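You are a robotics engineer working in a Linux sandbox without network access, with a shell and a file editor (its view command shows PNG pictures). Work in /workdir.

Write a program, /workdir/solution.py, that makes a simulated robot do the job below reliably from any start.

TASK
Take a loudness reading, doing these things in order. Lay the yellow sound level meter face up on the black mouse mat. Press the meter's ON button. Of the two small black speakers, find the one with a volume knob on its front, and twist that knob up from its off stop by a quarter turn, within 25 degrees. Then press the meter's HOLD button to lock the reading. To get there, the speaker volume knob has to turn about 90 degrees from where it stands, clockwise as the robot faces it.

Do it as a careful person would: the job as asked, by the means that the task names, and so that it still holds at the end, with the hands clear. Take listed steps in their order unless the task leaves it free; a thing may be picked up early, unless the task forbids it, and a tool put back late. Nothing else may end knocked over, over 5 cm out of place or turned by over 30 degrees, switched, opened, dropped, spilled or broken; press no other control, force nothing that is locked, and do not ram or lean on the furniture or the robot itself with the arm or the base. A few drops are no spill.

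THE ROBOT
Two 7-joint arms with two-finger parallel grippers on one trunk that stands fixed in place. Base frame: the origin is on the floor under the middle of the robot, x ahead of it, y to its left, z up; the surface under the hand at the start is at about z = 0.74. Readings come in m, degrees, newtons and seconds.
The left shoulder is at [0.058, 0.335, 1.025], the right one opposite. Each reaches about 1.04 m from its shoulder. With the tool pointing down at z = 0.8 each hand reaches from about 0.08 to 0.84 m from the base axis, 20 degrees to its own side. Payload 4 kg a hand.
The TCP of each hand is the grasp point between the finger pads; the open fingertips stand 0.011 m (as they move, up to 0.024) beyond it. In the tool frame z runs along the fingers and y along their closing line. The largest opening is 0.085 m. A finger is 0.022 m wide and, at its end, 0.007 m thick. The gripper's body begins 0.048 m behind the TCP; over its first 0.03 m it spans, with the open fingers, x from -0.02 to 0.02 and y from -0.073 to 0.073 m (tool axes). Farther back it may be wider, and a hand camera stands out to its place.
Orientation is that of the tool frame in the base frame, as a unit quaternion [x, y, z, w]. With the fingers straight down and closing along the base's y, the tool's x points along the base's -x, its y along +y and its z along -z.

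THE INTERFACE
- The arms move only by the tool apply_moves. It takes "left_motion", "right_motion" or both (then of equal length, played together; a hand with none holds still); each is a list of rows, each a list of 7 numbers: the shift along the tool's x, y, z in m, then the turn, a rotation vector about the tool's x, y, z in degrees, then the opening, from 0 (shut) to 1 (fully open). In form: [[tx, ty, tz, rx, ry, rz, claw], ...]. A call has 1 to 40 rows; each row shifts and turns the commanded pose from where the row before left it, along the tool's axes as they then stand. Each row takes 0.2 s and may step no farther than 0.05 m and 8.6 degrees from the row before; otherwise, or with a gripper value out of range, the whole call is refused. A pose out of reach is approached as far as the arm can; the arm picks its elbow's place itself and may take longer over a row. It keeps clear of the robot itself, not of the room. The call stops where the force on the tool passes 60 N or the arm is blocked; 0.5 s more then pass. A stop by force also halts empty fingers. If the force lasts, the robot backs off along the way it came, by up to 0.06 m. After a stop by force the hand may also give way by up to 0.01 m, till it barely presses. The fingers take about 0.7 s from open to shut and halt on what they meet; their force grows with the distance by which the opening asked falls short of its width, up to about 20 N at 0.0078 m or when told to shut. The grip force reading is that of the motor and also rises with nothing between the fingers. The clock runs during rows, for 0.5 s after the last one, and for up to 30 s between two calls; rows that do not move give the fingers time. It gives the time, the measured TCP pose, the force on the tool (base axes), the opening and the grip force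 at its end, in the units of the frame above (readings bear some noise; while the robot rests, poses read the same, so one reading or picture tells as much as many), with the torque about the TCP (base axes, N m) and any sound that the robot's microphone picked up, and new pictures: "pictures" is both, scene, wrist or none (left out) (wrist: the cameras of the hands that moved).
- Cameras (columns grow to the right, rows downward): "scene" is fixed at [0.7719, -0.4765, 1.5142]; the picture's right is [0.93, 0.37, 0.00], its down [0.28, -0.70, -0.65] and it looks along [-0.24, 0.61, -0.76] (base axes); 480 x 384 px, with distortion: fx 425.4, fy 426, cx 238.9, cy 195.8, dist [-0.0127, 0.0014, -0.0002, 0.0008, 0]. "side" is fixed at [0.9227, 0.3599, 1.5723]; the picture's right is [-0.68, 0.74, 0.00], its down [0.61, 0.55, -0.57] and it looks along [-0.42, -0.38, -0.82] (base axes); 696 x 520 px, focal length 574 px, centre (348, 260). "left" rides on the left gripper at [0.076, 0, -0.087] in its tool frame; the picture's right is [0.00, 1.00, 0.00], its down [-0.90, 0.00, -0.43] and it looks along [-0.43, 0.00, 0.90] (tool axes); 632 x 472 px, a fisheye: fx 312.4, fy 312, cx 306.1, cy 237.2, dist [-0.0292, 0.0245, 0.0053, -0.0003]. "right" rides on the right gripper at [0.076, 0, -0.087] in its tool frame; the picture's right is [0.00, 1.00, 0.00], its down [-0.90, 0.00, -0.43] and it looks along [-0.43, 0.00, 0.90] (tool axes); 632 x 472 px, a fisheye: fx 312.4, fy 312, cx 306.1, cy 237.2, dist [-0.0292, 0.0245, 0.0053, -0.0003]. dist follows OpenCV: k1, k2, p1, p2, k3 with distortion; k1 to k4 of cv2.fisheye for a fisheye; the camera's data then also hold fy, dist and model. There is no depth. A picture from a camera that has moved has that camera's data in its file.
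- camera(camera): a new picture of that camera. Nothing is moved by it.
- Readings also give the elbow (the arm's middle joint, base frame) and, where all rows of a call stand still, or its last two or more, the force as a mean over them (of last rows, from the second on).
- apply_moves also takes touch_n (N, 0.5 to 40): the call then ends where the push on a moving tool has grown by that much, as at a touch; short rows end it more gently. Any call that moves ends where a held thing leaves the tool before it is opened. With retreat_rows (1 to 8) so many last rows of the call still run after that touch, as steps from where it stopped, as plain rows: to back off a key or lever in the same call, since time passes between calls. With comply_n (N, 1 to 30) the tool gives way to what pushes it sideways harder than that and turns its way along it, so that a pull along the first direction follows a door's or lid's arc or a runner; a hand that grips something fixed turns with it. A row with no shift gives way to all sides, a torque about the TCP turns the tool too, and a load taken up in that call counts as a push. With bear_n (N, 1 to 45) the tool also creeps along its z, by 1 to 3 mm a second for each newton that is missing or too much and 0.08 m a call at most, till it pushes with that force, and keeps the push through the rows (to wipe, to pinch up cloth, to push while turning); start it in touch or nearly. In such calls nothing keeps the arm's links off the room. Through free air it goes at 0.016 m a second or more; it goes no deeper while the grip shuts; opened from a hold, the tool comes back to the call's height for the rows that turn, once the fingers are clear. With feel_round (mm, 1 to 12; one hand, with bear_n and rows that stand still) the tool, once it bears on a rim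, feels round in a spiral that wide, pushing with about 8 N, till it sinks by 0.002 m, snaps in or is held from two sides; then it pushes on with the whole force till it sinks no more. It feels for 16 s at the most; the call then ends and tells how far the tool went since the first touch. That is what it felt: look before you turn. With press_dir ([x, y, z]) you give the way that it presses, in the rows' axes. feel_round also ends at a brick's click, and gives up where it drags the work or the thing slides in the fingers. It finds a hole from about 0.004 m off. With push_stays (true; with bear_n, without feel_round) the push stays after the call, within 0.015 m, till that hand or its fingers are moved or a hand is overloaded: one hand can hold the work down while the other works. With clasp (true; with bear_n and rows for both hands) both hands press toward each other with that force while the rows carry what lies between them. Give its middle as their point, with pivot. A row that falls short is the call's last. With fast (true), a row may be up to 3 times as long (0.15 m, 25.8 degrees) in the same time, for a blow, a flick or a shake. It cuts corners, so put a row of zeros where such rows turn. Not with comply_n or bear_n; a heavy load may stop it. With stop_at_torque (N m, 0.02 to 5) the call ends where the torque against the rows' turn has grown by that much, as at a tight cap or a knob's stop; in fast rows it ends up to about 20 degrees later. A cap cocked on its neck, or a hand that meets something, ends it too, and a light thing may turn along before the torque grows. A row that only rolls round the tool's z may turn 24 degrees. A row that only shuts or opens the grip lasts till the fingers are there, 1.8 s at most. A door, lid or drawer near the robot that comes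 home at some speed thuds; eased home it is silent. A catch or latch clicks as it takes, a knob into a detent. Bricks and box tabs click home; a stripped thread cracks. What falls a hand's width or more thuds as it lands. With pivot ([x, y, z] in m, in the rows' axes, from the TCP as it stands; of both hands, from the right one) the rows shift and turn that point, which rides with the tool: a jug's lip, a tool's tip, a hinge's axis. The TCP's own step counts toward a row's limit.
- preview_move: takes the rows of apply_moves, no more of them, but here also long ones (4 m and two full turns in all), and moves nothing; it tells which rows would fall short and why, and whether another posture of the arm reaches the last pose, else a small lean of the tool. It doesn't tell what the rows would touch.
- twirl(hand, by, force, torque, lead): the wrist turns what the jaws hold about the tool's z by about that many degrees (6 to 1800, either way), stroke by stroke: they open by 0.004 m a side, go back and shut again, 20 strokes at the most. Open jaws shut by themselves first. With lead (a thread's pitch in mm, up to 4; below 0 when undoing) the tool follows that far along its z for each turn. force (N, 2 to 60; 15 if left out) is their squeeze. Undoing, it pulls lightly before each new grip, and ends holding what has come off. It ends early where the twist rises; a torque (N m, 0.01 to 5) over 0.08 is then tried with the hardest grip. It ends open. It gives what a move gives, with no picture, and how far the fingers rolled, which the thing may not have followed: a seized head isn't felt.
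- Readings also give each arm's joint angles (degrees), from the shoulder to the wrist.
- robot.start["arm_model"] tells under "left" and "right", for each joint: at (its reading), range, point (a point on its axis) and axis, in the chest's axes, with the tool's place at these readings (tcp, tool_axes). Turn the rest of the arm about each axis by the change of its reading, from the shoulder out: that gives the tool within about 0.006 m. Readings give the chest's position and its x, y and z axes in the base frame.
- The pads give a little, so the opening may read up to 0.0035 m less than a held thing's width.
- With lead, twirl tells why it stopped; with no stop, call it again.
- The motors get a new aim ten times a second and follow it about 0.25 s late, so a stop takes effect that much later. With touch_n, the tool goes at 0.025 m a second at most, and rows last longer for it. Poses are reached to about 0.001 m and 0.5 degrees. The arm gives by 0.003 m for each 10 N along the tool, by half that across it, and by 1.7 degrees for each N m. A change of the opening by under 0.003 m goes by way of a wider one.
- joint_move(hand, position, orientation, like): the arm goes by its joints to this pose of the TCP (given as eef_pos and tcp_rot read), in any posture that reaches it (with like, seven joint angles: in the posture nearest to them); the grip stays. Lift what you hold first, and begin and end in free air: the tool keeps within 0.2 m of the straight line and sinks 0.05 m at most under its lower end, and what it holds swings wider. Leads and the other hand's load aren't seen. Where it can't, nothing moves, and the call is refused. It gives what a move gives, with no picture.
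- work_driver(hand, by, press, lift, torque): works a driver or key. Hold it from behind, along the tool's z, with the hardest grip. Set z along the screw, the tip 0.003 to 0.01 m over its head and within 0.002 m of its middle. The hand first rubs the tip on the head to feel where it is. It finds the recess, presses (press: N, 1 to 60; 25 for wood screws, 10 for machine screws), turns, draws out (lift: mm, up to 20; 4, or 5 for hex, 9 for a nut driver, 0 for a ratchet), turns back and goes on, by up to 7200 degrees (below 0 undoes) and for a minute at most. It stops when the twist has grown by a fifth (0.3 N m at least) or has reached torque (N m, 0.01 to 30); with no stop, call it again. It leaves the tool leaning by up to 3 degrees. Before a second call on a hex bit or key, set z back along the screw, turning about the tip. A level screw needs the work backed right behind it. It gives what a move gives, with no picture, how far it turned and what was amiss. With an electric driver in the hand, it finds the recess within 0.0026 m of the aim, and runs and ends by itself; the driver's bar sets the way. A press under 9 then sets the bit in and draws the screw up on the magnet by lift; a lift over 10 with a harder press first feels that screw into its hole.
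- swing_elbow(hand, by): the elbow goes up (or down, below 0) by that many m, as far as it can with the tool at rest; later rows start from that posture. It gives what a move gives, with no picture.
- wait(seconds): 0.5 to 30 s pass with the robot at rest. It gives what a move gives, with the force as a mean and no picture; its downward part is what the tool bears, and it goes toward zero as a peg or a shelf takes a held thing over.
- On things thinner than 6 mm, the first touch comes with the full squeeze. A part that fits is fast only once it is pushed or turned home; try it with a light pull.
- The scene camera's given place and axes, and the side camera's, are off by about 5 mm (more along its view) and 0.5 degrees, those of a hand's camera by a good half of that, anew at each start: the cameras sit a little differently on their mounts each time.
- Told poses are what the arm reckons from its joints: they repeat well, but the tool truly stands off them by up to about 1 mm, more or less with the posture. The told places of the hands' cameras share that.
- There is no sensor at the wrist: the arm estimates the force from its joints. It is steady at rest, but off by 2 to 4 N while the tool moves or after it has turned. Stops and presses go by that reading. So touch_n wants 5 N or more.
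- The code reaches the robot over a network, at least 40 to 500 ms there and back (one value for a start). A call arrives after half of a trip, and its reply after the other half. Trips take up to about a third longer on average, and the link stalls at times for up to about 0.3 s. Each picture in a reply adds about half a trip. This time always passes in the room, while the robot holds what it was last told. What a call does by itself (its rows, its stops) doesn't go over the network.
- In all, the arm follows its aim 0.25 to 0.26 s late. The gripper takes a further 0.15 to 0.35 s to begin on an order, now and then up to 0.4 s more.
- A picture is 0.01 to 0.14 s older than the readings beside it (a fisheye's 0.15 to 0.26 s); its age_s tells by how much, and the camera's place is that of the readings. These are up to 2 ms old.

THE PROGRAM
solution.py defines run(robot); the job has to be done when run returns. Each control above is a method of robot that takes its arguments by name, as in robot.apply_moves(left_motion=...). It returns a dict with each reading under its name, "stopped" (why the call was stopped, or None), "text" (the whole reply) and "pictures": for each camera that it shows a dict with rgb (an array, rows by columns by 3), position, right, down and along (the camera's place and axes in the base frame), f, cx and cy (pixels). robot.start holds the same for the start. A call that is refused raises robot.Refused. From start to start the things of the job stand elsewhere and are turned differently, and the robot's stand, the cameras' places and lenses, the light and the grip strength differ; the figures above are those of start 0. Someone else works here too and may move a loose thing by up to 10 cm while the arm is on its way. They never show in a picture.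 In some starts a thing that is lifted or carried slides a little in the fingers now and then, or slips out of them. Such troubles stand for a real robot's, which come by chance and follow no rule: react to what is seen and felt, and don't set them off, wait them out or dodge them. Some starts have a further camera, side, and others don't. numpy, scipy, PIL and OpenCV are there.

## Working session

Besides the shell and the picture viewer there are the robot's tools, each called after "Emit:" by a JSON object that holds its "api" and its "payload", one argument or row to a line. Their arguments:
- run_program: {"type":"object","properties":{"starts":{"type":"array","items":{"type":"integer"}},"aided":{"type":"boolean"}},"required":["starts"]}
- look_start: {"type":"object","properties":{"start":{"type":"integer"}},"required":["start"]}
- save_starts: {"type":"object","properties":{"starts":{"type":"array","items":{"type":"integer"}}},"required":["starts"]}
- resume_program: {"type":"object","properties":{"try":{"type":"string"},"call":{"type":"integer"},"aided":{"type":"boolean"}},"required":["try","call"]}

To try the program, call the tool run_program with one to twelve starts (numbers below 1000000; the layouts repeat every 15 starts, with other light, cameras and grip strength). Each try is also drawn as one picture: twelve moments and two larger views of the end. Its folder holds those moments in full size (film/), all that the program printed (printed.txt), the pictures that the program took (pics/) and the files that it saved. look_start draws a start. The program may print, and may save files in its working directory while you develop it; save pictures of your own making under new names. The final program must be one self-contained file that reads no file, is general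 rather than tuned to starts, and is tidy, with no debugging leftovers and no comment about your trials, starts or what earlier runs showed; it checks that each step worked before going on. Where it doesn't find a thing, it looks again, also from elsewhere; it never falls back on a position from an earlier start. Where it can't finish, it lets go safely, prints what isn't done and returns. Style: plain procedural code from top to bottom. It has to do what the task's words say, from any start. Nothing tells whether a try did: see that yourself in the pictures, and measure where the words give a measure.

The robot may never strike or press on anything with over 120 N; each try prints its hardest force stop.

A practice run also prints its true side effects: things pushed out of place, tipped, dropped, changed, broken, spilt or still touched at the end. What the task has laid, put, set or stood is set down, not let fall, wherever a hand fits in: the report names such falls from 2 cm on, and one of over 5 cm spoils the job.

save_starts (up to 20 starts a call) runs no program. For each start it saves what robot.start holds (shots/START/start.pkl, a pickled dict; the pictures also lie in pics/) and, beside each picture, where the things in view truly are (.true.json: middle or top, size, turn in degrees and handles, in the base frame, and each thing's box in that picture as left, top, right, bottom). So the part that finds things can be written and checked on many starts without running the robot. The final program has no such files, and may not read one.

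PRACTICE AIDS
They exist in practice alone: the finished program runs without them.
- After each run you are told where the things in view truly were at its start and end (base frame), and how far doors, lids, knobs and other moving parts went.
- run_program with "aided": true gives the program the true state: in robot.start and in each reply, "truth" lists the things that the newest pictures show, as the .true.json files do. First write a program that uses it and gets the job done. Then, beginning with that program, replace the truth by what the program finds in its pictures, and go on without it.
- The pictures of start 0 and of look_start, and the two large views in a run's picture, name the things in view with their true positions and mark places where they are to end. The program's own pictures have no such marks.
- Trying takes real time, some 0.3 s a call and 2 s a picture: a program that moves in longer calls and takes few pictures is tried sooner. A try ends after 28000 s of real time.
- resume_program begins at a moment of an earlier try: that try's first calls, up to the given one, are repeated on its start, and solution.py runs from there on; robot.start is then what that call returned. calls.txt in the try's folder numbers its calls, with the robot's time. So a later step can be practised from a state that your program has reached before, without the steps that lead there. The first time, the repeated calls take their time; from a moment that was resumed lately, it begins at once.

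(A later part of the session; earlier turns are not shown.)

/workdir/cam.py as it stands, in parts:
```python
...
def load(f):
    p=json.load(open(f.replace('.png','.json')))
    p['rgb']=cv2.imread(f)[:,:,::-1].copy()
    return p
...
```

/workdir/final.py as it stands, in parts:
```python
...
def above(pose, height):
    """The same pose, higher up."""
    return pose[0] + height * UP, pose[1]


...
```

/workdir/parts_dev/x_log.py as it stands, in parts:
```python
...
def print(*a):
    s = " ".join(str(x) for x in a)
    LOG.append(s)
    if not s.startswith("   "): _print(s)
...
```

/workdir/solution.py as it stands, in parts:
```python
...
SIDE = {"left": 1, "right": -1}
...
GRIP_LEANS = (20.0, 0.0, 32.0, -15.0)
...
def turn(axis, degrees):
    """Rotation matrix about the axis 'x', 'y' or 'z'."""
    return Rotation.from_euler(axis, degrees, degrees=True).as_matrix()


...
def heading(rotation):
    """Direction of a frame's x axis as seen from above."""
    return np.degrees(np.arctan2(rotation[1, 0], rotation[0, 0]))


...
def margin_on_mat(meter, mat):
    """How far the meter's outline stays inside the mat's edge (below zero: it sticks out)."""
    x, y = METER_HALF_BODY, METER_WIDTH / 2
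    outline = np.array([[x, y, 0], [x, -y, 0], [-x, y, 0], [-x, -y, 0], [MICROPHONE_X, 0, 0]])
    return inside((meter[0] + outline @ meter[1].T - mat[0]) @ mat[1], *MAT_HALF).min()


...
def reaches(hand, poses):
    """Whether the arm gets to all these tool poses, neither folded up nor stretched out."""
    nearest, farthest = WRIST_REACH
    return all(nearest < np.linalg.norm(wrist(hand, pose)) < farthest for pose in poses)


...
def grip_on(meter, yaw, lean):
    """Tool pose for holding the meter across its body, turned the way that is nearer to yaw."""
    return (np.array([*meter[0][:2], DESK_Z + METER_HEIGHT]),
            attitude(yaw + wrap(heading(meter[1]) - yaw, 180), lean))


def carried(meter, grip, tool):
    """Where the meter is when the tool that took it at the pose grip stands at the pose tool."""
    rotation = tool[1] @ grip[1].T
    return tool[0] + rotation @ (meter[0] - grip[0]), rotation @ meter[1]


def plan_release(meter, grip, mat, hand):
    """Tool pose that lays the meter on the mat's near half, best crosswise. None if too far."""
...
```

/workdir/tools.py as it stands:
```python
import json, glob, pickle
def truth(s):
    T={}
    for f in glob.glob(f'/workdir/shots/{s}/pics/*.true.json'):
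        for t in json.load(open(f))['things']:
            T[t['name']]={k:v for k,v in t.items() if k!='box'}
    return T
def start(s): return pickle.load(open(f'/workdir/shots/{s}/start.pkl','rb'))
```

Emit:
{"api": "run_program", "payload": {
  "starts": [100,101,102,103,104,105,106,107]
}}

```text
start 100: the program ran to its end; ended at 153 s after 85 calls; force stops 0; side effects: none; picture: runs/022_start100/film.png
truly, at the start (base frame, m): sound level meter middle [0.363, -0.067, 0.754], turned -171.0 degrees; mouse mat middle [0.661, 0.006, 0.741], turned -90.0 degrees; meter power button middle [0.357, -0.023, 0.769], slid to -0.0 (shut 0.0, open 0.001); speaker volume knob middle [0.923, 0.052, 0.782], turned to 0.0 degrees (shut 0.0, open 270.0); meter hold button middle [0.361, -0.051, 0.769], slid to -0.0 (shut 0.0, open 0.001); blue usb stick middle [0.515, -0.175, 0.744], turned 10.0 degrees; player volume knob middle [0.63, -0.256, 0.759], turned to 200.0 degrees (shut 0.0, open 270.0); play button middle [0.634, -0.228, 0.755], slid to -0.0 (shut 0.0, open 0.001); music player middle [0.66, -0.24, 0.747], turned -90.0 degrees; computer mouse middle [0.35, -0.35, 0.759], turned -90.0 degrees; player lead mini plug middle [0.714, -0.224, 0.747], turned -90.0 degrees; earbud cord middle [0.74, 0.204, 0.743]; right earbud middle [0.755, 0.155, 0.752], turned -90.0 degrees; charging plug middle [0.751, -0.274, 0.743], turned 95.0 degrees; yellow patch lead middle [0.657, -0.443, 0.743]; cord clip middle [0.772, 0.204, 0.744], turned -93.0 degrees
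truly, at the end (base frame, m): sound level meter middle [0.648, 0.008, 0.757], turned -180.0 degrees; mouse mat middle [0.661, 0.006, 0.741], turned -90.0 degrees; meter power button middle [0.648, 0.052, 0.772], slid to -0.0 (shut 0.0, open 0.001); speaker volume knob middle [0.923, 0.052, 0.782], turned to 92.0 degrees (shut 0.0, open 270.0); meter hold button middle [0.648, 0.024, 0.772], slid to -0.0 (shut 0.0, open 0.001); computer mouse middle [0.35, -0.35, 0.759], turned -90.0 degrees; blue usb stick middle [0.515, -0.175, 0.744], turned 10.0 degrees; play button middle [0.634, -0.228, 0.755], slid to -0.0 (shut 0.0, open 0.001); yellow patch lead middle [0.657, -0.443, 0.743]; player volume knob middle [0.63, -0.256, 0.759], turned to 200.0 degrees (shut 0.0, open 270.0); right earbud middle [0.755, 0.155, 0.752], turned -90.0 degrees; music player middle [0.66, -0.24, 0.747], turned -90.0 degrees; green patch lead middle [0.673, -0.575, 0.743]; earbud cord middle [0.74, 0.204, 0.743]; player lead mini plug middle [0.714, -0.224, 0.747], turned -90.0 degrees; cord clip middle [0.772, 0.204, 0.744], turned -93.0 degrees
truly, parts that move: meter power button slides from 0 (shut) to 1 (open) mm: -0 at the start, -0 to -0 on the way, -0 at the end; speaker volume knob turns from 0 (shut) to 270 (open) degrees: 0 at the start, 0 to 92 on the way, 92 at the end; meter hold button slides from 0 (shut) to 1 (open) mm: -0 at the start, -0 to -0 on the way, -0 at the end; player volume knob turns from 0 (shut) to 270 (open) degrees: 200 at the start, 200 to 200 on the way, 200 at the end; play button slides from 0 (shut) to 1 (open) mm: -0 at the start, -0 to -0 on the way, -0 at the end; earbud power button slides from 0 (shut) to 1 (open) mm: -0 at the start, -0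 to -0 on the way, -0 at the end; monitor power button slides from 0 (shut) to 1 (open) mm: -0 at the start, -0 to -0 on the way, -0 at the end; fourth mixer level knob turns from 0 (shut) to 270 (open) degrees: 145 at the start, 145 to 145 on the way, 145 at the end
Done: lay the meter on the mat.
Done: press ON.
Done: turn the speaker's knob up.
Done: press HOLD.

start 101: the program ran to its end; ended at 164 s after 85 calls; force stops 0; side effects: none; picture: runs/022_start101/film.png
truly, at the start (base frame, m): sound level meter middle [0.361, -0.039, 0.754], turned 127.0 degrees; mouse mat middle [0.661, 0.056, 0.741], turned -90.0 degrees; meter power button middle [0.397, -0.013, 0.769], slid to -0.0 (shut 0.0, open 0.001); speaker volume knob middle [0.923, 0.102, 0.782], turned to 0.0 degrees (shut 0.0, open 270.0); meter hold button middle [0.374, -0.03, 0.769], slid to -0.0 (shut 0.0, open 0.001); blue usb stick middle [0.515, -0.125, 0.744], turned 10.0 degrees; player volume knob middle [0.63, -0.206, 0.759], turned to 200.0 degrees (shut 0.0, open 270.0); play button middle [0.634, -0.178, 0.755], slid to -0.0 (shut 0.0, open 0.001); music player middle [0.66, -0.19, 0.747], turned -90.0 degrees; player lead mini plug middle [0.714, -0.174, 0.747], turned -90.0 degrees; earbud cord middle [0.74, 0.254, 0.743]; computer mouse middle [0.35, -0.3, 0.759], turned -90.0 degrees; right earbud middle [0.755, 0.204, 0.752], turned -90.0 degrees; charging plug middle [0.751, -0.225, 0.743], turned 95.0 degrees; keyboard middle [0.565, 0.5, 0.753], turned -88.0 degrees; yellow patch lead middle [0.657, -0.393, 0.743]
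truly, at the end (base frame, m): sound level meter middle [0.646, 0.059, 0.757], turned 180.0 degrees; mouse mat middle [0.661, 0.056, 0.741], turned -90.0 degrees; meter power button middle [0.646, 0.104, 0.772], slid to -0.0 (shut 0.0, open 0.001); speaker volume knob middle [0.925, 0.102, 0.782], turned to 92.4 degrees (shut 0.0, open 270.0); meter hold button middle [0.646, 0.076, 0.772], slid to -0.0 (shut 0.0, open 0.001); computer mouse middle [0.35, -0.3, 0.759], turned -90.0 degrees; blue usb stick middle [0.515, -0.125, 0.744], turned 10.0 degrees; play button middle [0.634, -0.178, 0.755], slid to -0.0 (shut 0.0, open 0.001); yellow patch lead middle [0.657, -0.393, 0.743]; green patch lead middle [0.673, -0.525, 0.743]; player volume knob middle [0.63, -0.206, 0.759], turned to 200.0 degrees (shut 0.0, open 270.0); right earbud middle [0.755, 0.204, 0.752], turned -90.0 degrees; music player middle [0.66, -0.19, 0.747], turned -90.0 degrees; earbud cord middle [0.74, 0.254, 0.743]; player lead mini plug middle [0.714, -0.174, 0.747], turned -90.0 degrees; left plug of the green patch lead middle [0.737, -0.484, 0.745], turned -108.0 degrees
truly, parts that move: meter power button slides from 0 (shut) to 1 (open) mm: -0 at the start, -0 to -0 on the way, -0 at the end; speaker volume knob turns from 0 (shut) to 270 (open) degrees: 0 at the start, 0 to 92.4 on the way, 92.4 at the end; meter hold button slides from 0 (shut) to 1 (open) mm: -0 at the start, -0 to -0 on the way, -0 at the end; player volume knob turns from 0 (shut) to 270 (open) degrees: 200 at the start, 200 to 200 on the way, 200 at the end; play button slides from 0 (shut) to 1 (open) mm: -0 at the start, -0 to -0 on the way, -0 at the end; monitor power button slides from 0 (shut) to 1 (open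) mm: -0 at the start, -0 to -0 on the way, -0 at the end; fourth mixer level knob turns from 0 (shut) to 270 (open) degrees: 145 at the start, 145 to 145 on the way, 145 at the end; third mixer level knob turns from 0 (shut) to 270 (open) degrees: 268 at the start, 268 to 268 on the way, 268 at the end
Done: lay the meter on the mat.
Done: press ON.
Done: turn the speaker's knob up.
Done: press HOLD.

start 102: the program ran to its end; ended at 161 s after 83 calls; force stops 0; side effects: none; picture: runs/022_start102/film.png
truly, at the start (base frame, m): sound level meter middle [0.465, 0.104, 0.754], turned -130.0 degrees; mouse mat middle [0.661, 0.056, 0.741], turned -90.0 degrees; meter power button middle [0.431, 0.132, 0.769], slid to -0.0 (shut 0.0, open 0.001); speaker volume knob middle [0.923, 0.102, 0.782], turned to 0.0 degrees (shut 0.0, open 270.0); meter hold button middle [0.453, 0.114, 0.769], slid to -0.0 (shut 0.0, open 0.001); blue usb stick middle [0.515, -0.125, 0.744], turned 10.0 degrees; player volume knob middle [0.63, -0.206, 0.759], turned to 200.0 degrees (shut 0.0, open 270.0); play button middle [0.634, -0.178, 0.755], slid to -0.0 (shut 0.0, open 0.001); music player middle [0.66, -0.19, 0.747], turned -90.0 degrees; keyboard middle [0.565, 0.5, 0.753], turned -88.0 degrees; player lead mini plug middle [0.714, -0.174, 0.747], turned -90.0 degrees; computer mouse middle [0.35, -0.3, 0.759], turned -90.0 degrees; charging plug middle [0.751, -0.225, 0.743], turned 95.0 degrees; yellow patch lead middle [0.657, -0.393, 0.743]; earbud cord middle [0.74, 0.254, 0.743]; left plug of the yellow patch lead middle [0.772, -0.363, 0.745], turned -78.0 degrees
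truly, at the end (base frame, m): sound level meter middle [0.646, 0.059, 0.757], turned -180.0 degrees; mouse mat middle [0.661, 0.056, 0.741], turned -90.0 degrees; meter power button middle [0.645, 0.104, 0.772], slid to -0.0 (shut 0.0, open 0.001); speaker volume knob middle [0.923, 0.102, 0.782], turned to 90.8 degrees (shut 0.0, open 270.0); meter hold button middle [0.645, 0.076, 0.772], slid to -0.0 (shut 0.0, open 0.001); computer mouse middle [0.35, -0.3, 0.759], turned -90.0 degrees; blue usb stick middle [0.515, -0.125, 0.744], turned 10.0 degrees; play button middle [0.634, -0.178, 0.755], slid to -0.0 (shut 0.0, open 0.001); yellow patch lead middle [0.657, -0.393, 0.743]; green patch lead middle [0.673, -0.525, 0.743]; player volume knob middle [0.63, -0.206, 0.759], turned to 200.0 degrees (shut 0.0, open 270.0); right earbud middle [0.755, 0.204, 0.752], turned -90.0 degrees; music player middle [0.66, -0.19, 0.747], turned -90.0 degrees; earbud cord middle [0.74, 0.254, 0.743]; player lead mini plug middle [0.714, -0.174, 0.747], turned -90.0 degrees; left plug of the green patch lead middle [0.737, -0.484, 0.745], turned -108.0 degrees
truly, parts that move: meter power button slides from 0 (shut) to 1 (open) mm: -0 at the start, -0 to -0 on the way, -0 at the end; speaker volume knob turns from 0 (shut) to 270 (open) degrees: 0 at the start, 0 to 90.8 on the way, 90.8 at the end; meter hold button slides from 0 (shut) to 1 (open) mm: -0 at the start, -0 to -0 on the way, -0 at the end; player volume knob turns from 0 (shut) to 270 (open) degrees: 200 at the start, 200 to 200 on the way, 200 at the end; play button slides from 0 (shut) to 1 (open) mm: -0 at the start, -0 to -0 on the way, -0 at the end; earbud power button slides from 0 (shut) to 1 (open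) mm: -0 at the start, -0 to -0 on the way, -0 at the end; monitor power button slides from 0 (shut) to 1 (open) mm: -0 at the start, -0 to -0 on the way, -0 at the end; fourth mixer level knob turns from 0 (shut) to 270 (open) degrees: 145 at the start, 145 to 145 on the way, 145 at the end
Done: lay the meter on the mat.
Done: press ON.
Done: turn the speaker's knob up.
Done: press HOLD.

start 103: the program ran to its end; ended at 170 s after 85 calls; force stops 0; side effects: none; picture: runs/022_start103/film.png
truly, at the start (base frame, m): sound level meter middle [0.336, 0.018, 0.754], turned 93.0 degrees; mouse mat middle [0.711, 0.006, 0.741], turned -90.0 degrees; meter power button middle [0.38, 0.02, 0.769], slid to -0.0 (shut 0.0, open 0.001); speaker volume knob middle [0.973, 0.052, 0.782], turned to 0.0 degrees (shut 0.0, open 270.0); meter hold button middle [0.352, 0.019, 0.769], slid to -0.0 (shut 0.0, open 0.001); blue usb stick middle [0.565, -0.175, 0.744], turned 10.0 degrees; computer mouse middle [0.4, -0.35, 0.759], turned -90.0 degrees; player volume knob middle [0.68, -0.256, 0.759], turned to 200.0 degrees (shut 0.0, open 270.0); play button middle [0.684, -0.228, 0.755], slid to -0.0 (shut 0.0, open 0.001); music player middle [0.71, -0.24, 0.747], turned -90.0 degrees; player lead mini plug middle [0.764, -0.224, 0.747], turned -90.0 degrees; keyboard middle [0.615, 0.45, 0.753], turned -88.0 degrees; charging plug middle [0.801, -0.275, 0.743], turned 95.0 degrees; yellow patch lead middle [0.707, -0.443, 0.743]; earbud cord middle [0.79, 0.204, 0.743]; right earbud middle [0.805, 0.154, 0.752], turned -90.0 degrees
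truly, at the end (base frame, m): sound level meter middle [0.698, 0.007, 0.757], turned 0.0 degrees; mouse mat middle [0.711, 0.006, 0.741], turned -90.0 degrees; meter power button middle [0.698, -0.038, 0.772], slid to -0.0 (shut 0.0, open 0.001); speaker volume knob middle [0.972, 0.052, 0.782], turned to 91.1 degrees (shut 0.0, open 270.0); meter hold button middle [0.698, -0.01, 0.772], slid to -0.0 (shut 0.0, open 0.001); computer mouse middle [0.4, -0.35, 0.759], turned -90.0 degrees; blue usb stick middle [0.565, -0.175, 0.744], turned 10.0 degrees; play button middle [0.684, -0.228, 0.755], slid to -0.0 (shut 0.0, open 0.001); player volume knob middle [0.68, -0.256, 0.759], turned to 200.0 degrees (shut 0.0, open 270.0); right earbud middle [0.805, 0.154, 0.752], turned -90.0 degrees; music player middle [0.71, -0.24, 0.747], turned -90.0 degrees; earbud cord middle [0.79, 0.204, 0.743]; yellow patch lead middle [0.707, -0.443, 0.743]; player lead mini plug middle [0.764, -0.224, 0.747], turned -90.0 degrees; cord clip middle [0.823, 0.204, 0.744], turned -93.0 degrees; green patch lead middle [0.723, -0.575, 0.743]
truly, parts that move: meter power button slides from 0 (shut) to 1 (open) mm: -0 at the start, -0 to -0 on the way, -0 at the end; speaker volume knob turns from 0 (shut) to 270 (open) degrees: 0 at the start, 0 to 91.1 on the way, 91.1 at the end; meter hold button slides from 0 (shut) to 1 (open) mm: -0 at the start, -0 to -0 on the way, -0 at the end; player volume knob turns from 0 (shut) to 270 (open) degrees: 200 at the start, 200 to 200 on the way, 200 at the end; play button slides from 0 (shut) to 1 (open) mm: -0 at the start, -0 to -0 on the way, -0 at the end; lamp arm turns from 0 (shut) to 70 (open) degrees: 0 at the start, 0 to 0 on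 the way, 0 at the end; fourth mixer level knob turns from 0 (shut) to 270 (open) degrees: 145 at the start, 145 to 145 on the way, 145 at the end; third mixer level knob turns from 0 (shut) to 270 (open) degrees: 268 at the start, 268 to 268 on the way, 268 at the end
Done: lay the meter on the mat.
Done: press ON.
Done: turn the speaker's knob up.
Done: press HOLD.

start 104: the program ran to its end; ended at 164 s after 86 calls; force stops 0; side effects: none; picture: runs/022_start104/film.png
truly, at the start (base frame, m): sound level meter middle [0.286, 0.217, 0.754], turned -128.0 degrees; mouse mat middle [0.661, 0.056, 0.741], turned -90.0 degrees; meter power button middle [0.251, 0.244, 0.769], slid to -0.0 (shut 0.0, open 0.001); speaker volume knob middle [0.923, 0.102, 0.782], turned to 0.0 degrees (shut 0.0, open 270.0); meter hold button middle [0.273, 0.227, 0.769], slid to -0.0 (shut 0.0, open 0.001); blue usb stick middle [0.515, -0.125, 0.744], turned 10.0 degrees; play button middle [0.634, -0.178, 0.755], slid to -0.0 (shut 0.0, open 0.001); player volume knob middle [0.63, -0.206, 0.759], turned to 200.0 degrees (shut 0.0, open 270.0); keyboard middle [0.565, 0.5, 0.753], turned -88.0 degrees; music player middle [0.66, -0.19, 0.747], turned -90.0 degrees; computer mouse middle [0.35, -0.3, 0.759], turned -90.0 degrees; player lead mini plug middle [0.714, -0.174, 0.747], turned -90.0 degrees; earbud cord middle [0.74, 0.254, 0.743]; charging plug middle [0.751, -0.224, 0.743], turned 95.0 degrees; player lead middle [0.82, -0.076, 0.742]; right earbud middle [0.755, 0.205, 0.752], turned -90.0 degrees
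truly, at the end (base frame, m): sound level meter middle [0.646, 0.061, 0.757], turned -179.0 degrees; mouse mat middle [0.661, 0.056, 0.741], turned -90.0 degrees; meter power button middle [0.646, 0.105, 0.772], slid to -0.0 (shut 0.0, open 0.001); speaker volume knob middle [0.923, 0.105, 0.782], turned to 89.7 degrees (shut 0.0, open 270.0); meter hold button middle [0.646, 0.077, 0.772], slid to -0.0 (shut 0.0, open 0.001); keyboard middle [0.565, 0.5, 0.753], turned -88.0 degrees; blue usb stick middle [0.515, -0.125, 0.744], turned 10.0 degrees; play button middle [0.634, -0.178, 0.755], slid to -0.0 (shut 0.0, open 0.001); player volume knob middle [0.63, -0.206, 0.759], turned to 200.0 degrees (shut 0.0, open 270.0); right earbud middle [0.755, 0.205, 0.752], turned -90.0 degrees; music player middle [0.66, -0.19, 0.747], turned -90.0 degrees; earbud cord middle [0.74, 0.254, 0.743]; player lead mini plug middle [0.714, -0.174, 0.747], turned -90.0 degrees; cord clip middle [0.772, 0.254, 0.744], turned -93.0 degrees; player lead middle [0.82, -0.076, 0.742]; earbud cord middle [0.799, 0.253, 0.744]
truly, parts that move: meter power button slides from 0 (shut) to 1 (open) mm: -0 at the start, -0 to -0 on the way, -0 at the end; speaker volume knob turns from 0 (shut) to 270 (open) degrees: 0 at the start, 0 to 90.3 on the way, 89.7 at the end; meter hold button slides from 0 (shut) to 1 (open) mm: -0 at the start, -0 to -0 on the way, -0 at the end; play button slides from 0 (shut) to 1 (open) mm: -0 at the start, -0 to -0 on the way, -0 at the end; player volume knob turns from 0 (shut) to 270 (open) degrees: 200 at the start, 200 to 200 on the way, 200 at the end; earbud power button slides from 0 (shut) to 1 (open) mm: -0 at the start, -0 to -0 on the way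, -0 at the end; fourth mixer level knob turns from 0 (shut) to 270 (open) degrees: 145 at the start, 145 to 145 on the way, 145 at the end; third mixer level knob turns from 0 (shut) to 270 (open) degrees: 268 at the start, 268 to 268 on the way, 268 at the end
Done: lay the meter on the mat.
Done: press ON.
Done: turn the speaker's knob up.
Done: press HOLD.

start 105: the program ran to its end; ended at 184 s after 82 calls; force stops 0; side effects: none; picture: runs/022_start105/film.png
truly, at the start (base frame, m): sound level meter middle [0.483, -0.058, 0.754], turned -179.0 degrees; mouse mat middle [0.661, 0.006, 0.741], turned -90.0 degrees; meter power button middle [0.483, -0.014, 0.769], slid to -0.0 (shut 0.0, open 0.001); speaker volume knob middle [0.923, 0.052, 0.782], turned to 0.0 degrees (shut 0.0, open 270.0); meter hold button middle [0.483, -0.042, 0.769], slid to -0.0 (shut 0.0, open 0.001); blue usb stick middle [0.515, -0.175, 0.744], turned 10.0 degrees; player volume knob middle [0.63, -0.256, 0.759], turned to 200.0 degrees (shut 0.0, open 270.0); play button middle [0.634, -0.228, 0.755], slid to -0.0 (shut 0.0, open 0.001); computer mouse middle [0.35, -0.35, 0.759], turned -90.0 degrees; music player middle [0.66, -0.24, 0.747], turned -90.0 degrees; player lead mini plug middle [0.714, -0.224, 0.747], turned -90.0 degrees; earbud cord middle [0.74, 0.204, 0.743]; keyboard middle [0.565, 0.45, 0.753], turned -88.0 degrees; right earbud middle [0.755, 0.155, 0.752], turned -90.0 degrees; yellow patch lead middle [0.657, -0.443, 0.743]; charging plug middle [0.751, -0.274, 0.743], turned 95.0 degrees
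truly, at the end (base frame, m): sound level meter middle [0.646, 0.011, 0.757], turned 180.0 degrees; mouse mat middle [0.661, 0.006, 0.741], turned -90.0 degrees; meter power button middle [0.646, 0.056, 0.772], slid to -0.0 (shut 0.0, open 0.001); speaker volume knob middle [0.922, 0.052, 0.782], turned to 89.4 degrees (shut 0.0, open 270.0); meter hold button middle [0.646, 0.028, 0.772], slid to -0.0 (shut 0.0, open 0.001); computer mouse middle [0.35, -0.35, 0.759], turned -90.0 degrees; blue usb stick middle [0.515, -0.175, 0.744], turned 10.0 degrees; yellow patch lead middle [0.657, -0.443, 0.743]; play button middle [0.634, -0.228, 0.755], slid to -0.0 (shut 0.0, open 0.001); player volume knob middle [0.63, -0.256, 0.759], turned to 200.0 degrees (shut 0.0, open 270.0); right earbud middle [0.755, 0.155, 0.752], turned -90.0 degrees; green patch lead middle [0.673, -0.575, 0.743]; music player middle [0.66, -0.24, 0.747], turned -90.0 degrees; earbud cord middle [0.74, 0.204, 0.743]; player lead mini plug middle [0.714, -0.224, 0.747], turned -90.0 degrees; left plug of the green patch lead middle [0.737, -0.534, 0.745], turned -108.0 degrees
truly, parts that move: meter power button slides from 0 (shut) to 1 (open) mm: -0 at the start, -0 to -0 on the way, -0 at the end; speaker volume knob turns from 0 (shut) to 270 (open) degrees: 0 at the start, 0 to 89.4 on the way, 89.4 at the end; meter hold button slides from 0 (shut) to 1 (open) mm: -0 at the start, -0 to -0 on the way, -0 at the end; player volume knob turns from 0 (shut) to 270 (open) degrees: 200 at the start, 200 to 200 on the way, 200 at the end; play button slides from 0 (shut) to 1 (open) mm: -0 at the start, -0 to -0 on the way, -0 at the end; monitor power button slides from 0 (shut) to 1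 (open) mm: -0 at the start, -0 to -0 on the way, -0 at the end; fourth mixer level knob turns from 0 (shut) to 270 (open) degrees: 145 at the start, 145 to 145 on the way, 145 at the end; lamp arm turns from 0 (shut) to 70 (open) degrees: 0 at the start, 0 to 0 on the way, 0 at the end
Done: lay the meter on the mat.
Done: press ON.
Done: turn the speaker's knob up.
Done: press HOLD.

start 106: the program ran to its end; ended at 159 s after 85 calls; force stops 0; side effects: none; picture: runs/022_start106/film.png
truly, at the start (base frame, m): sound level meter middle [0.306, -0.153, 0.754], turned 2.0 degrees; mouse mat middle [0.74, -0.069, 0.743], turned 175.0 degrees; meter power button middle [0.308, -0.197, 0.769], slid to -0.0 (shut 0.0, open 0.001); speaker volume knob middle [0.973, 0.002, 0.782], turned to 0.0 degrees (shut 0.0, open 270.0); meter hold button middle [0.307, -0.169, 0.769], slid to -0.0 (shut 0.0, open 0.001); blue usb stick middle [0.565, -0.225, 0.744], turned 10.0 degrees; computer mouse middle [0.4, -0.4, 0.759], turned -90.0 degrees; player volume knob middle [0.68, -0.306, 0.759], turned to 200.0 degrees (shut 0.0, open 270.0); play button middle [0.684, -0.278, 0.755], slid to -0.0 (shut 0.0, open 0.001); earbud cord middle [0.79, 0.154, 0.743]; music player middle [0.71, -0.29, 0.747], turned -90.0 degrees; right earbud middle [0.805, 0.104, 0.752], turned -90.0 degrees; keyboard middle [0.615, 0.4, 0.753], turned -88.0 degrees; player lead mini plug middle [0.764, -0.274, 0.747], turned -90.0 degrees; earbud cord middle [0.849, 0.152, 0.744]; left earbud middle [0.852, 0.202, 0.753], turned -90.0 degrees
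truly, at the end (base frame, m): sound level meter middle [0.68, -0.064, 0.758], turned -6.0 degrees; mouse mat middle [0.74, -0.069, 0.743], turned 175.0 degrees; meter power button middle [0.676, -0.108, 0.773], slid to -0.0 (shut 0.0, open 0.001); speaker volume knob middle [0.973, 0.003, 0.782], turned to 90.8 degrees (shut 0.0, open 270.0); meter hold button middle [0.679, -0.08, 0.773], slid to -0.0 (shut 0.0, open 0.001); computer mouse middle [0.4, -0.4, 0.759], turned -90.0 degrees; blue usb stick middle [0.565, -0.225, 0.744], turned 10.0 degrees; play button middle [0.684, -0.278, 0.755], slid to -0.0 (shut 0.0, open 0.001); player volume knob middle [0.68, -0.306, 0.759], turned to 200.0 degrees (shut 0.0, open 270.0); music player middle [0.71, -0.29, 0.747], turned -90.0 degrees; player lead mini plug middle [0.764, -0.274, 0.747], turned -90.0 degrees; right earbud middle [0.805, 0.104, 0.752], turned -90.0 degrees; yellow patch lead middle [0.707, -0.493, 0.743]; earbud cord middle [0.79, 0.154, 0.743]; player lead middle [0.87, -0.176, 0.742]; cord clip middle [0.823, 0.154, 0.744], turned -93.0 degrees
truly, parts that move: meter power button slides from 0 (shut) to 1 (open) mm: -0 at the start, -0 to -0 on the way, -0 at the end; speaker volume knob turns from 0 (shut) to 270 (open) degrees: 0 at the start, 0 to 90.9 on the way, 90.8 at the end; meter hold button slides from 0 (shut) to 1 (open) mm: -0 at the start, -0 to -0 on the way, -0 at the end; player volume knob turns from 0 (shut) to 270 (open) degrees: 200 at the start, 200 to 200 on the way, 200 at the end; play button slides from 0 (shut) to 1 (open) mm: -0 at the start, -0 to -0 on the way, -0 at the end; lamp button slides from 0 (shut) to 1 (open) mm: -0 at the start, -0 to -0 on the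 way, -0 at the end; fourth mixer level knob turns from 0 (shut) to 270 (open) degrees: 145 at the start, 145 to 145 on the way, 145 at the end; third mixer level knob turns from 0 (shut) to 270 (open) degrees: 268 at the start, 268 to 268 on the way, 268 at the end
Done: lay the meter on the mat.
Done: press ON.
Done: turn the speaker's knob up.
Done: press HOLD.

start 107: the program ran to its end; ended at 150 s after 82 calls; force stops 0; side effects: none; picture: runs/022_start107/film.png
truly, at the start (base frame, m): sound level meter middle [0.489, 0.012, 0.754], turned -96.0 degrees; mouse mat middle [0.711, 0.006, 0.741], turned -90.0 degrees; meter power button middle [0.445, 0.016, 0.769], slid to -0.0 (shut 0.0, open 0.001); speaker volume knob middle [0.973, 0.052, 0.782], turned to 0.0 degrees (shut 0.0, open 270.0); meter hold button middle [0.473, 0.013, 0.769], slid to -0.0 (shut 0.0, open 0.001); blue usb stick middle [0.565, -0.175, 0.744], turned 10.0 degrees; play button middle [0.684, -0.228, 0.755], slid to -0.0 (shut 0.0, open 0.001); player volume knob middle [0.68, -0.256, 0.759], turned to 200.0 degrees (shut 0.0, open 270.0); music player middle [0.71, -0.24, 0.747], turned -90.0 degrees; computer mouse middle [0.4, -0.35, 0.759], turned -90.0 degrees; keyboard middle [0.615, 0.45, 0.753], turned -88.0 degrees; player lead mini plug middle [0.764, -0.224, 0.747], turned -90.0 degrees; earbud cord middle [0.79, 0.204, 0.743]; right earbud middle [0.805, 0.154, 0.752], turned -90.0 degrees; cord clip middle [0.823, 0.204, 0.744], turned -93.0 degrees; charging plug middle [0.801, -0.275, 0.743], turned 95.0 degrees
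truly, at the end (base frame, m): sound level meter middle [0.697, 0.007, 0.757], turned -180.0 degrees; mouse mat middle [0.711, 0.006, 0.741], turned -90.0 degrees; meter power button middle [0.697, 0.052, 0.772], slid to -0.0 (shut 0.0, open 0.001); speaker volume knob middle [0.972, 0.054, 0.782], turned to 91.5 degrees (shut 0.0, open 270.0); meter hold button middle [0.697, 0.024, 0.772], slid to -0.0 (shut 0.0, open 0.001); computer mouse middle [0.4, -0.35, 0.759], turned -90.0 degrees; blue usb stick middle [0.565, -0.175, 0.744], turned 10.0 degrees; play button middle [0.684, -0.228, 0.755], slid to -0.0 (shut 0.0, open 0.001); player volume knob middle [0.68, -0.256, 0.759], turned to 200.0 degrees (shut 0.0, open 270.0); music player middle [0.71, -0.24, 0.747], turned -90.0 degrees; right earbud middle [0.805, 0.154, 0.752], turned -90.0 degrees; yellow patch lead middle [0.707, -0.443, 0.743]; player lead mini plug middle [0.764, -0.224, 0.747], turned -90.0 degrees; earbud cord middle [0.79, 0.204, 0.743]; green patch lead middle [0.723, -0.575, 0.743]; cord clip middle [0.823, 0.204, 0.744], turned -93.0 degrees
truly, parts that move: meter power button slides from 0 (shut) to 1 (open) mm: -0 at the start, -0 to -0 on the way, -0 at the end; speaker volume knob turns from 0 (shut) to 270 (open) degrees: 0 at the start, 0 to 91.5 on the way, 91.5 at the end; meter hold button slides from 0 (shut) to 1 (open) mm: -0 at the start, -0 to -0 on the way, -0 at the end; play button slides from 0 (shut) to 1 (open) mm: -0 at the start, -0 to -0 on the way, -0 at the end; player volume knob turns from 0 (shut) to 270 (open) degrees: 200 at the start, 200 to 200 on the way, 200 at the end; earbud power button slides from 0 (shut) to 1 (open) mm: -0 at the start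, -0 to -0 on the way, -0 at the end; fourth mixer level knob turns from 0 (shut) to 270 (open) degrees: 145 at the start, 145 to 145 on the way, 145 at the end; monitor power button slides from 0 (shut) to 1 (open) mm: -0 at the start, -0 to -0 on the way, -0 at the end
Done: lay the meter on the mat.
Done: press ON.
Done: turn the speaker's knob up.
Done: press HOLD.
```

```bash
cd /workdir; md5sum solution.py final.py; head -c 1500 runs/022_start100/calls.txt; echo; cat runs/022_start100/pics/$(ls runs/022_start100/pics | grep left.json | tail -2 | head -1) | head -c 700; echo; ls runs/022_start100/pics | grep png | tr '\n' ' '
```

```text
cabae11fdb11b03bf8bf15375507b642  solution.py
cabae11fdb11b03bf8bf15375507b642  final.py
1 0.1 s camera
2 0.4 s camera
3 0.5 s camera
4 4.7 s joint_move
5 14.5 s joint_move
6 15.7 s apply_moves
7 15.8 s camera
8 18.3 s camera
9 18.6 s camera
10 18.7 s camera
11 26.9 s joint_move
12 28.1 s apply_moves
13 29.4 s apply_moves
14 29.5 s camera
15 31.8 s apply_moves
16 31.9 s camera
17 33.8 s apply_moves
18 33.9 s camera
19 36.8 s apply_moves
20 38.6 s apply_moves
21 40.2 s apply_moves
22 43.9 s apply_moves
23 44.0 s camera
24 44.1 s camera
25 44.2 s camera
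26 50.2 s apply_moves
27 51.8 s apply_moves
28 53.1 s apply_moves
29 54.9 s apply_moves
30 61.5 s joint_move
31 62.7 s apply_moves
32 62.8 s camera
33 67.0 s apply_moves
34 67.1 s camera
35 70.3 s apply_moves
36 71.5 s apply_moves
37 72.4 s apply_moves
38 73.5 s apply_moves
39 74.5 s apply_moves
40 76.7 s apply_moves
41 77.8 s apply_moves
42 77.9 s camera
43 80.4 s apply_moves
44 86.5 s joint_move
45 87.6 s apply_moves
46 87.7 s camera
47 90.1 s apply_moves
48 92.9 s apply_moves
49 93.0 s camera
50 95.2 s apply_moves
51 95.3 s camera
52 97.3 s apply_moves
53 99.4 s apply_moves
54 101.2 s apply_moves
55 104.5 s apply_moves
56 107.0 s apply_moves
57 108.6 s apply_moves
58 109.9 s apply_moves
59 110.0 s camera
60 112.0 s apply_moves
61 113.9 s apply_moves
62 115.7 s apply_moves
63 118.2 s apply_moves
64 119.8 s apply_moves
65 121.4 s apply_moves
66 122.7 s apply_moves
67 122.8 s camera
68 125.6 s apply_moves
69 131.7 s joint_move
70 133.4 s apply_moves
71 133.5 s camera
72 137.8 s apply_moves
73 137.9 s camera
74 141.0
{"position": [0.6663, 0.0292, 0.9578], "right": [0.0007, -1.0, 0.0025], "down": [-0.9953, -0.0004, 0.0973], "along": [-0.0973, -0.0026, -0.9952], "f": 312.4, "cx": 306.1, "cy": 237.2, "fy": 312.0, "dist": [-0.0292, 0.0245, 0.0053, -0.0003], "model": "fisheye", "age_s": 0.222}
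000_left.png 000_right.png 000_scene.png 000_side.png 001_left.png 002_scene.png 003_side.png 008_left.png 009_left.png 010_scene.png 011_side.png 016_left.png 018_left.png 021_left.png 027_left.png 028_scene.png 029_side.png 038_left.png 041_left.png 051_left.png 056_left.png 060_left.png 062_left.png 072_left.png 082_left.png 087_left.png 089_left.png 098_left.png 103_left.png 
```

```bash
cd /workdir; cat > check.py <<'E'
"""Montage per try: every close view of the meter's display on the mat, and the last view from above."""
import sys, glob, json, cv2, numpy as np
rows=[]
for d in sys.argv[2:]:
    tiles=[]; hand=[]
    for f in sorted(glob.glob(d+'/pics/*_left.json')+glob.glob(d+'/pics/*_right.json')):
        if '/000_' in f: continue
        j=json.load(open(f)); hand.append(f)
        p,a,r=j['position'],j['along'],j['right']
        if 0.9<p[2]<0.975 and a[2]<-0.95 and r[1]<-0.999 and p[0]>0.5:
            im=cv2.imread(f[:-4]+'png')[120:340,146:466]
            tiles.append((f.split('/')[-1][:3],im))
    n=len(tiles); tiles=tiles[-4:]
    last=cv2.resize(cv2.imread(hand[-1][:-4]+'png')[0:330,66:546],(320,220))
    out=[]
    for name,im in tiles+[('end',last)]:
        im=cv2.resize(im,(256,176),interpolation=cv2.INTER_AREA)
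        cv2.putText(im,f"{d.split('start')[1]} #{name} of {n}",(3,14),0,0.5,(0,255,0),1); out.append(im)
    while len(out)<5: out.insert(0,out[0]*0)
    rows.append(np.hstack(out))
cv2.imwrite(sys.argv[1],np.vstack(rows))
E
python3 check.py v/check.png runs/022_start*
```

```text
(no output)
```

View /workdir/v/check.png

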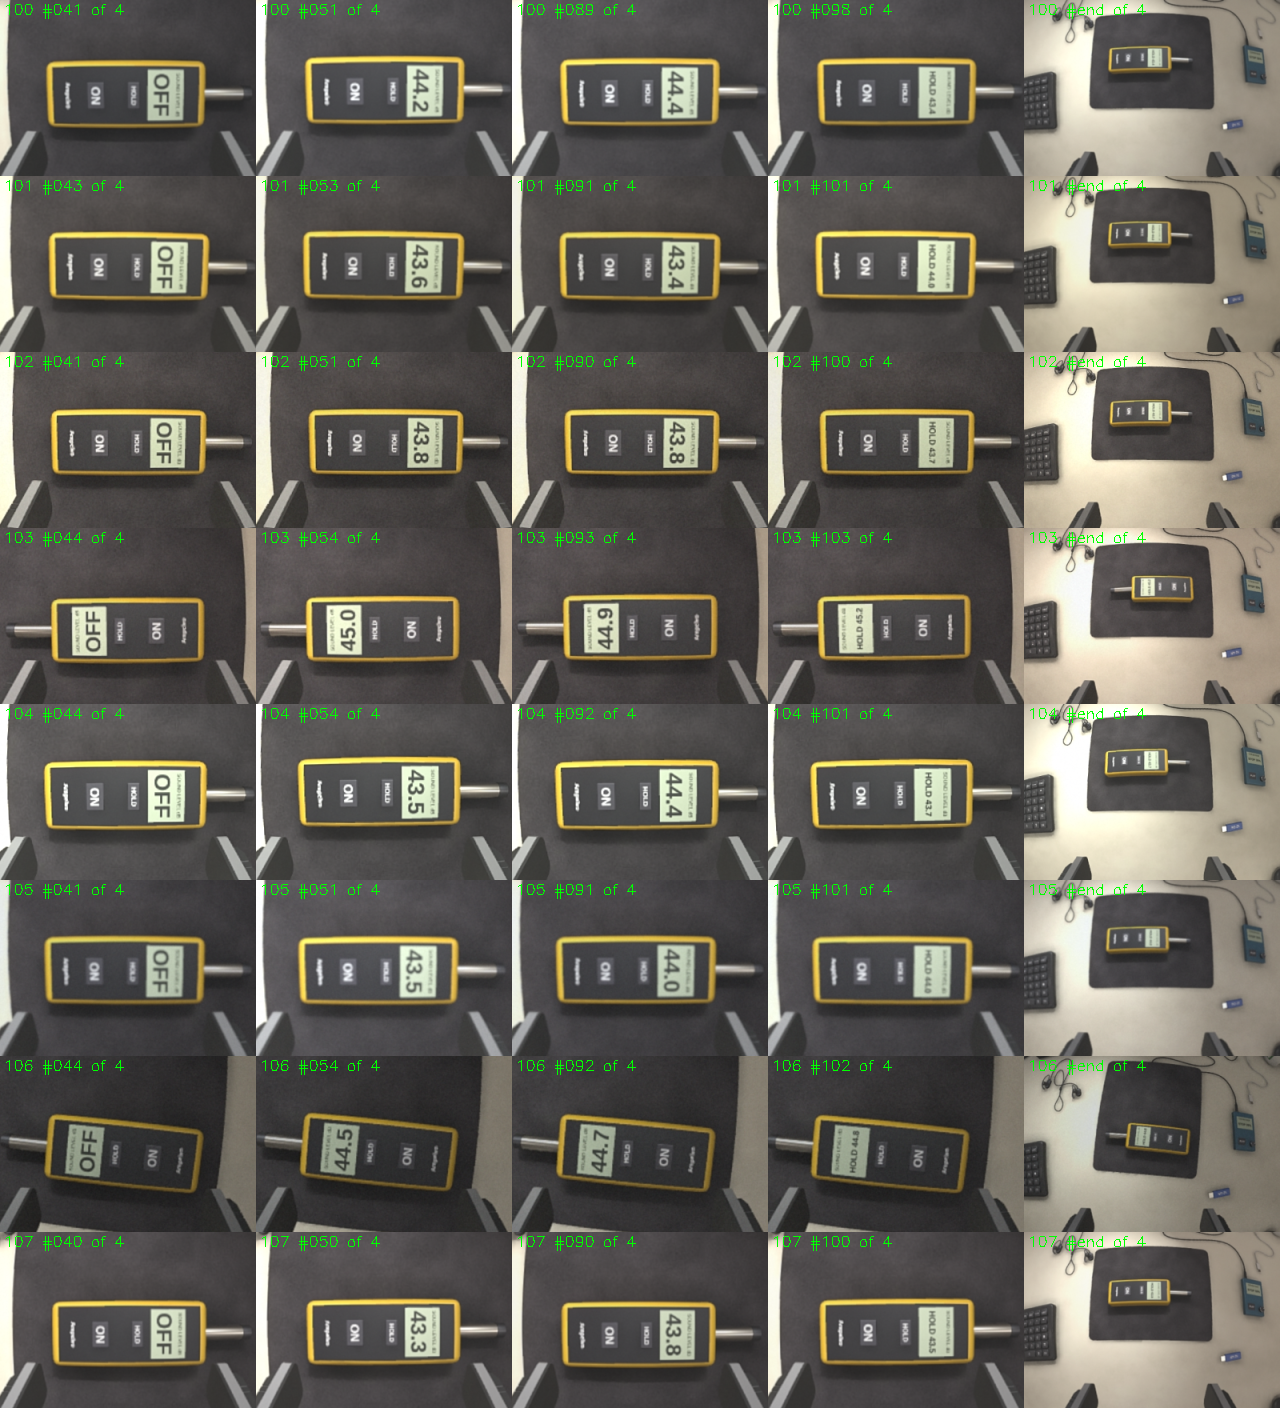

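```bash
cd /workdir; cat > /tmp/o.py <<'E'
import sys; sys.path.insert(0,'/workdir')
exec(open('/workdir/solution.py').read())
from tools import *
for s in range(15):
    T=truth(s); m=T['sound level meter']; t=T['mouse mat']
    R=turn('z',m['yaw']+90); meter=(np.array([*m['centre'][:2],0.7695])-0.025*R[:,0],R)
    mat=(np.array([*t['centre'][:2],0.743]),turn('z',t['yaw']+90))
    out=[]
    for lean in GRIP_LEANS:
        for h in ('left','right'):
            g=grip_on(meter,115*SIDE[h],lean)
            if not reaches(h,[g,above(g,0.18)]): continue
            r=plan_release(meter,g,mat,h)
            if r is None: continue
            c=carried(meter,g,r); off=np.linalg.norm((c[0]+0.025*c[1][:,0]-mat[0])[:2])
            out.append(f"{h[0]}{lean:.0f}:{off*100:.1f}cm/y{abs(heading(-r[1])):.0f}/m{margin_on_mat(c,mat)*100:.1f}")
    print(s,' '.join(out[:5]))
E
python3 /tmp/o.py
```

```text
0 l20:1.5cm/y90/m2.6 r20:1.5cm/y90/m2.6 l0:1.5cm/y90/m2.6 r0:1.5cm/y90/m2.6 l32:1.5cm/y90/m2.6
1 l20:6.0cm/y85/m2.5 r0:1.5cm/y95/m4.9 l32:3.0cm/y85/m4.9 r-15:6.0cm/y95/m2.5
2 l20:1.5cm/y90/m2.7 r20:1.5cm/y90/m2.7 l0:1.5cm/y90/m2.7 r0:1.5cm/y90/m2.7 l32:1.5cm/y90/m2.7
3 l20:1.5cm/y90/m2.7 r20:1.5cm/y90/m2.7 l0:4.5cm/y90/m2.7 r0:1.5cm/y90/m2.7 l32:1.5cm/y90/m2.6
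4 l20:1.5cm/y98/m2.7 r20:1.5cm/y82/m2.7 l0:1.5cm/y98/m2.6 r0:1.5cm/y82/m2.7 l32:1.5cm/y98/m2.6
5 l20:1.5cm/y90/m2.7 r20:1.5cm/y90/m2.6 l0:8.0cm/y90/m2.6 r0:1.5cm/y90/m2.6 l32:1.5cm/y90/m2.6
6 r20:1.5cm/y90/m2.7 l0:1.5cm/y90/m2.6 r0:1.5cm/y90/m2.6 r32:1.5cm/y90/m2.6 l-15:4.5cm/y90/m2.7
7 l20:3.0cm/y89/m4.9 r20:1.5cm/y91/m4.9 r0:6.0cm/y91/m2.5 l32:1.5cm/y89/m4.9 r32:1.5cm/y91/m4.9
8 l20:1.5cm/y85/m2.6 r20:1.5cm/y95/m2.6 l0:3.0cm/y85/m2.6 r0:6.0cm/y95/m2.6 l32:1.5cm/y85/m2.6
9 l20:1.5cm/y90/m2.7 r20:1.5cm/y90/m2.7 l0:1.5cm/y90/m2.6 r0:1.5cm/y90/m2.6 l32:1.5cm/y90/m2.6
10 l20:1.5cm/y90/m2.6 r20:1.5cm/y90/m2.6 l0:1.5cm/y90/m2.6 r0:1.5cm/y90/m2.6 l32:1.5cm/y90/m2.6
11 l20:1.5cm/y90/m2.7 r20:1.5cm/y90/m2.7 l0:1.5cm/y90/m2.6 r0:3.0cm/y90/m2.7 l32:1.5cm/y90/m2.6
12 l20:1.5cm/y90/m2.7 r20:1.5cm/y90/m2.6 l0:1.5cm/y90/m2.7 r0:3.0cm/y90/m2.6 l32:1.5cm/y90/m2.6
13 l20:1.5cm/y90/m2.6 r20:1.5cm/y90/m2.7 l0:4.5cm/y90/m2.6 r0:4.5cm/y90/m2.7 l32:1.5cm/y90/m2.6
14 r20:1.5cm/y90/m2.6 r0:3.0cm/y90/m2.6 r32:1.5cm/y90/m2.6 l-15:1.5cm/y90/m2.7
```

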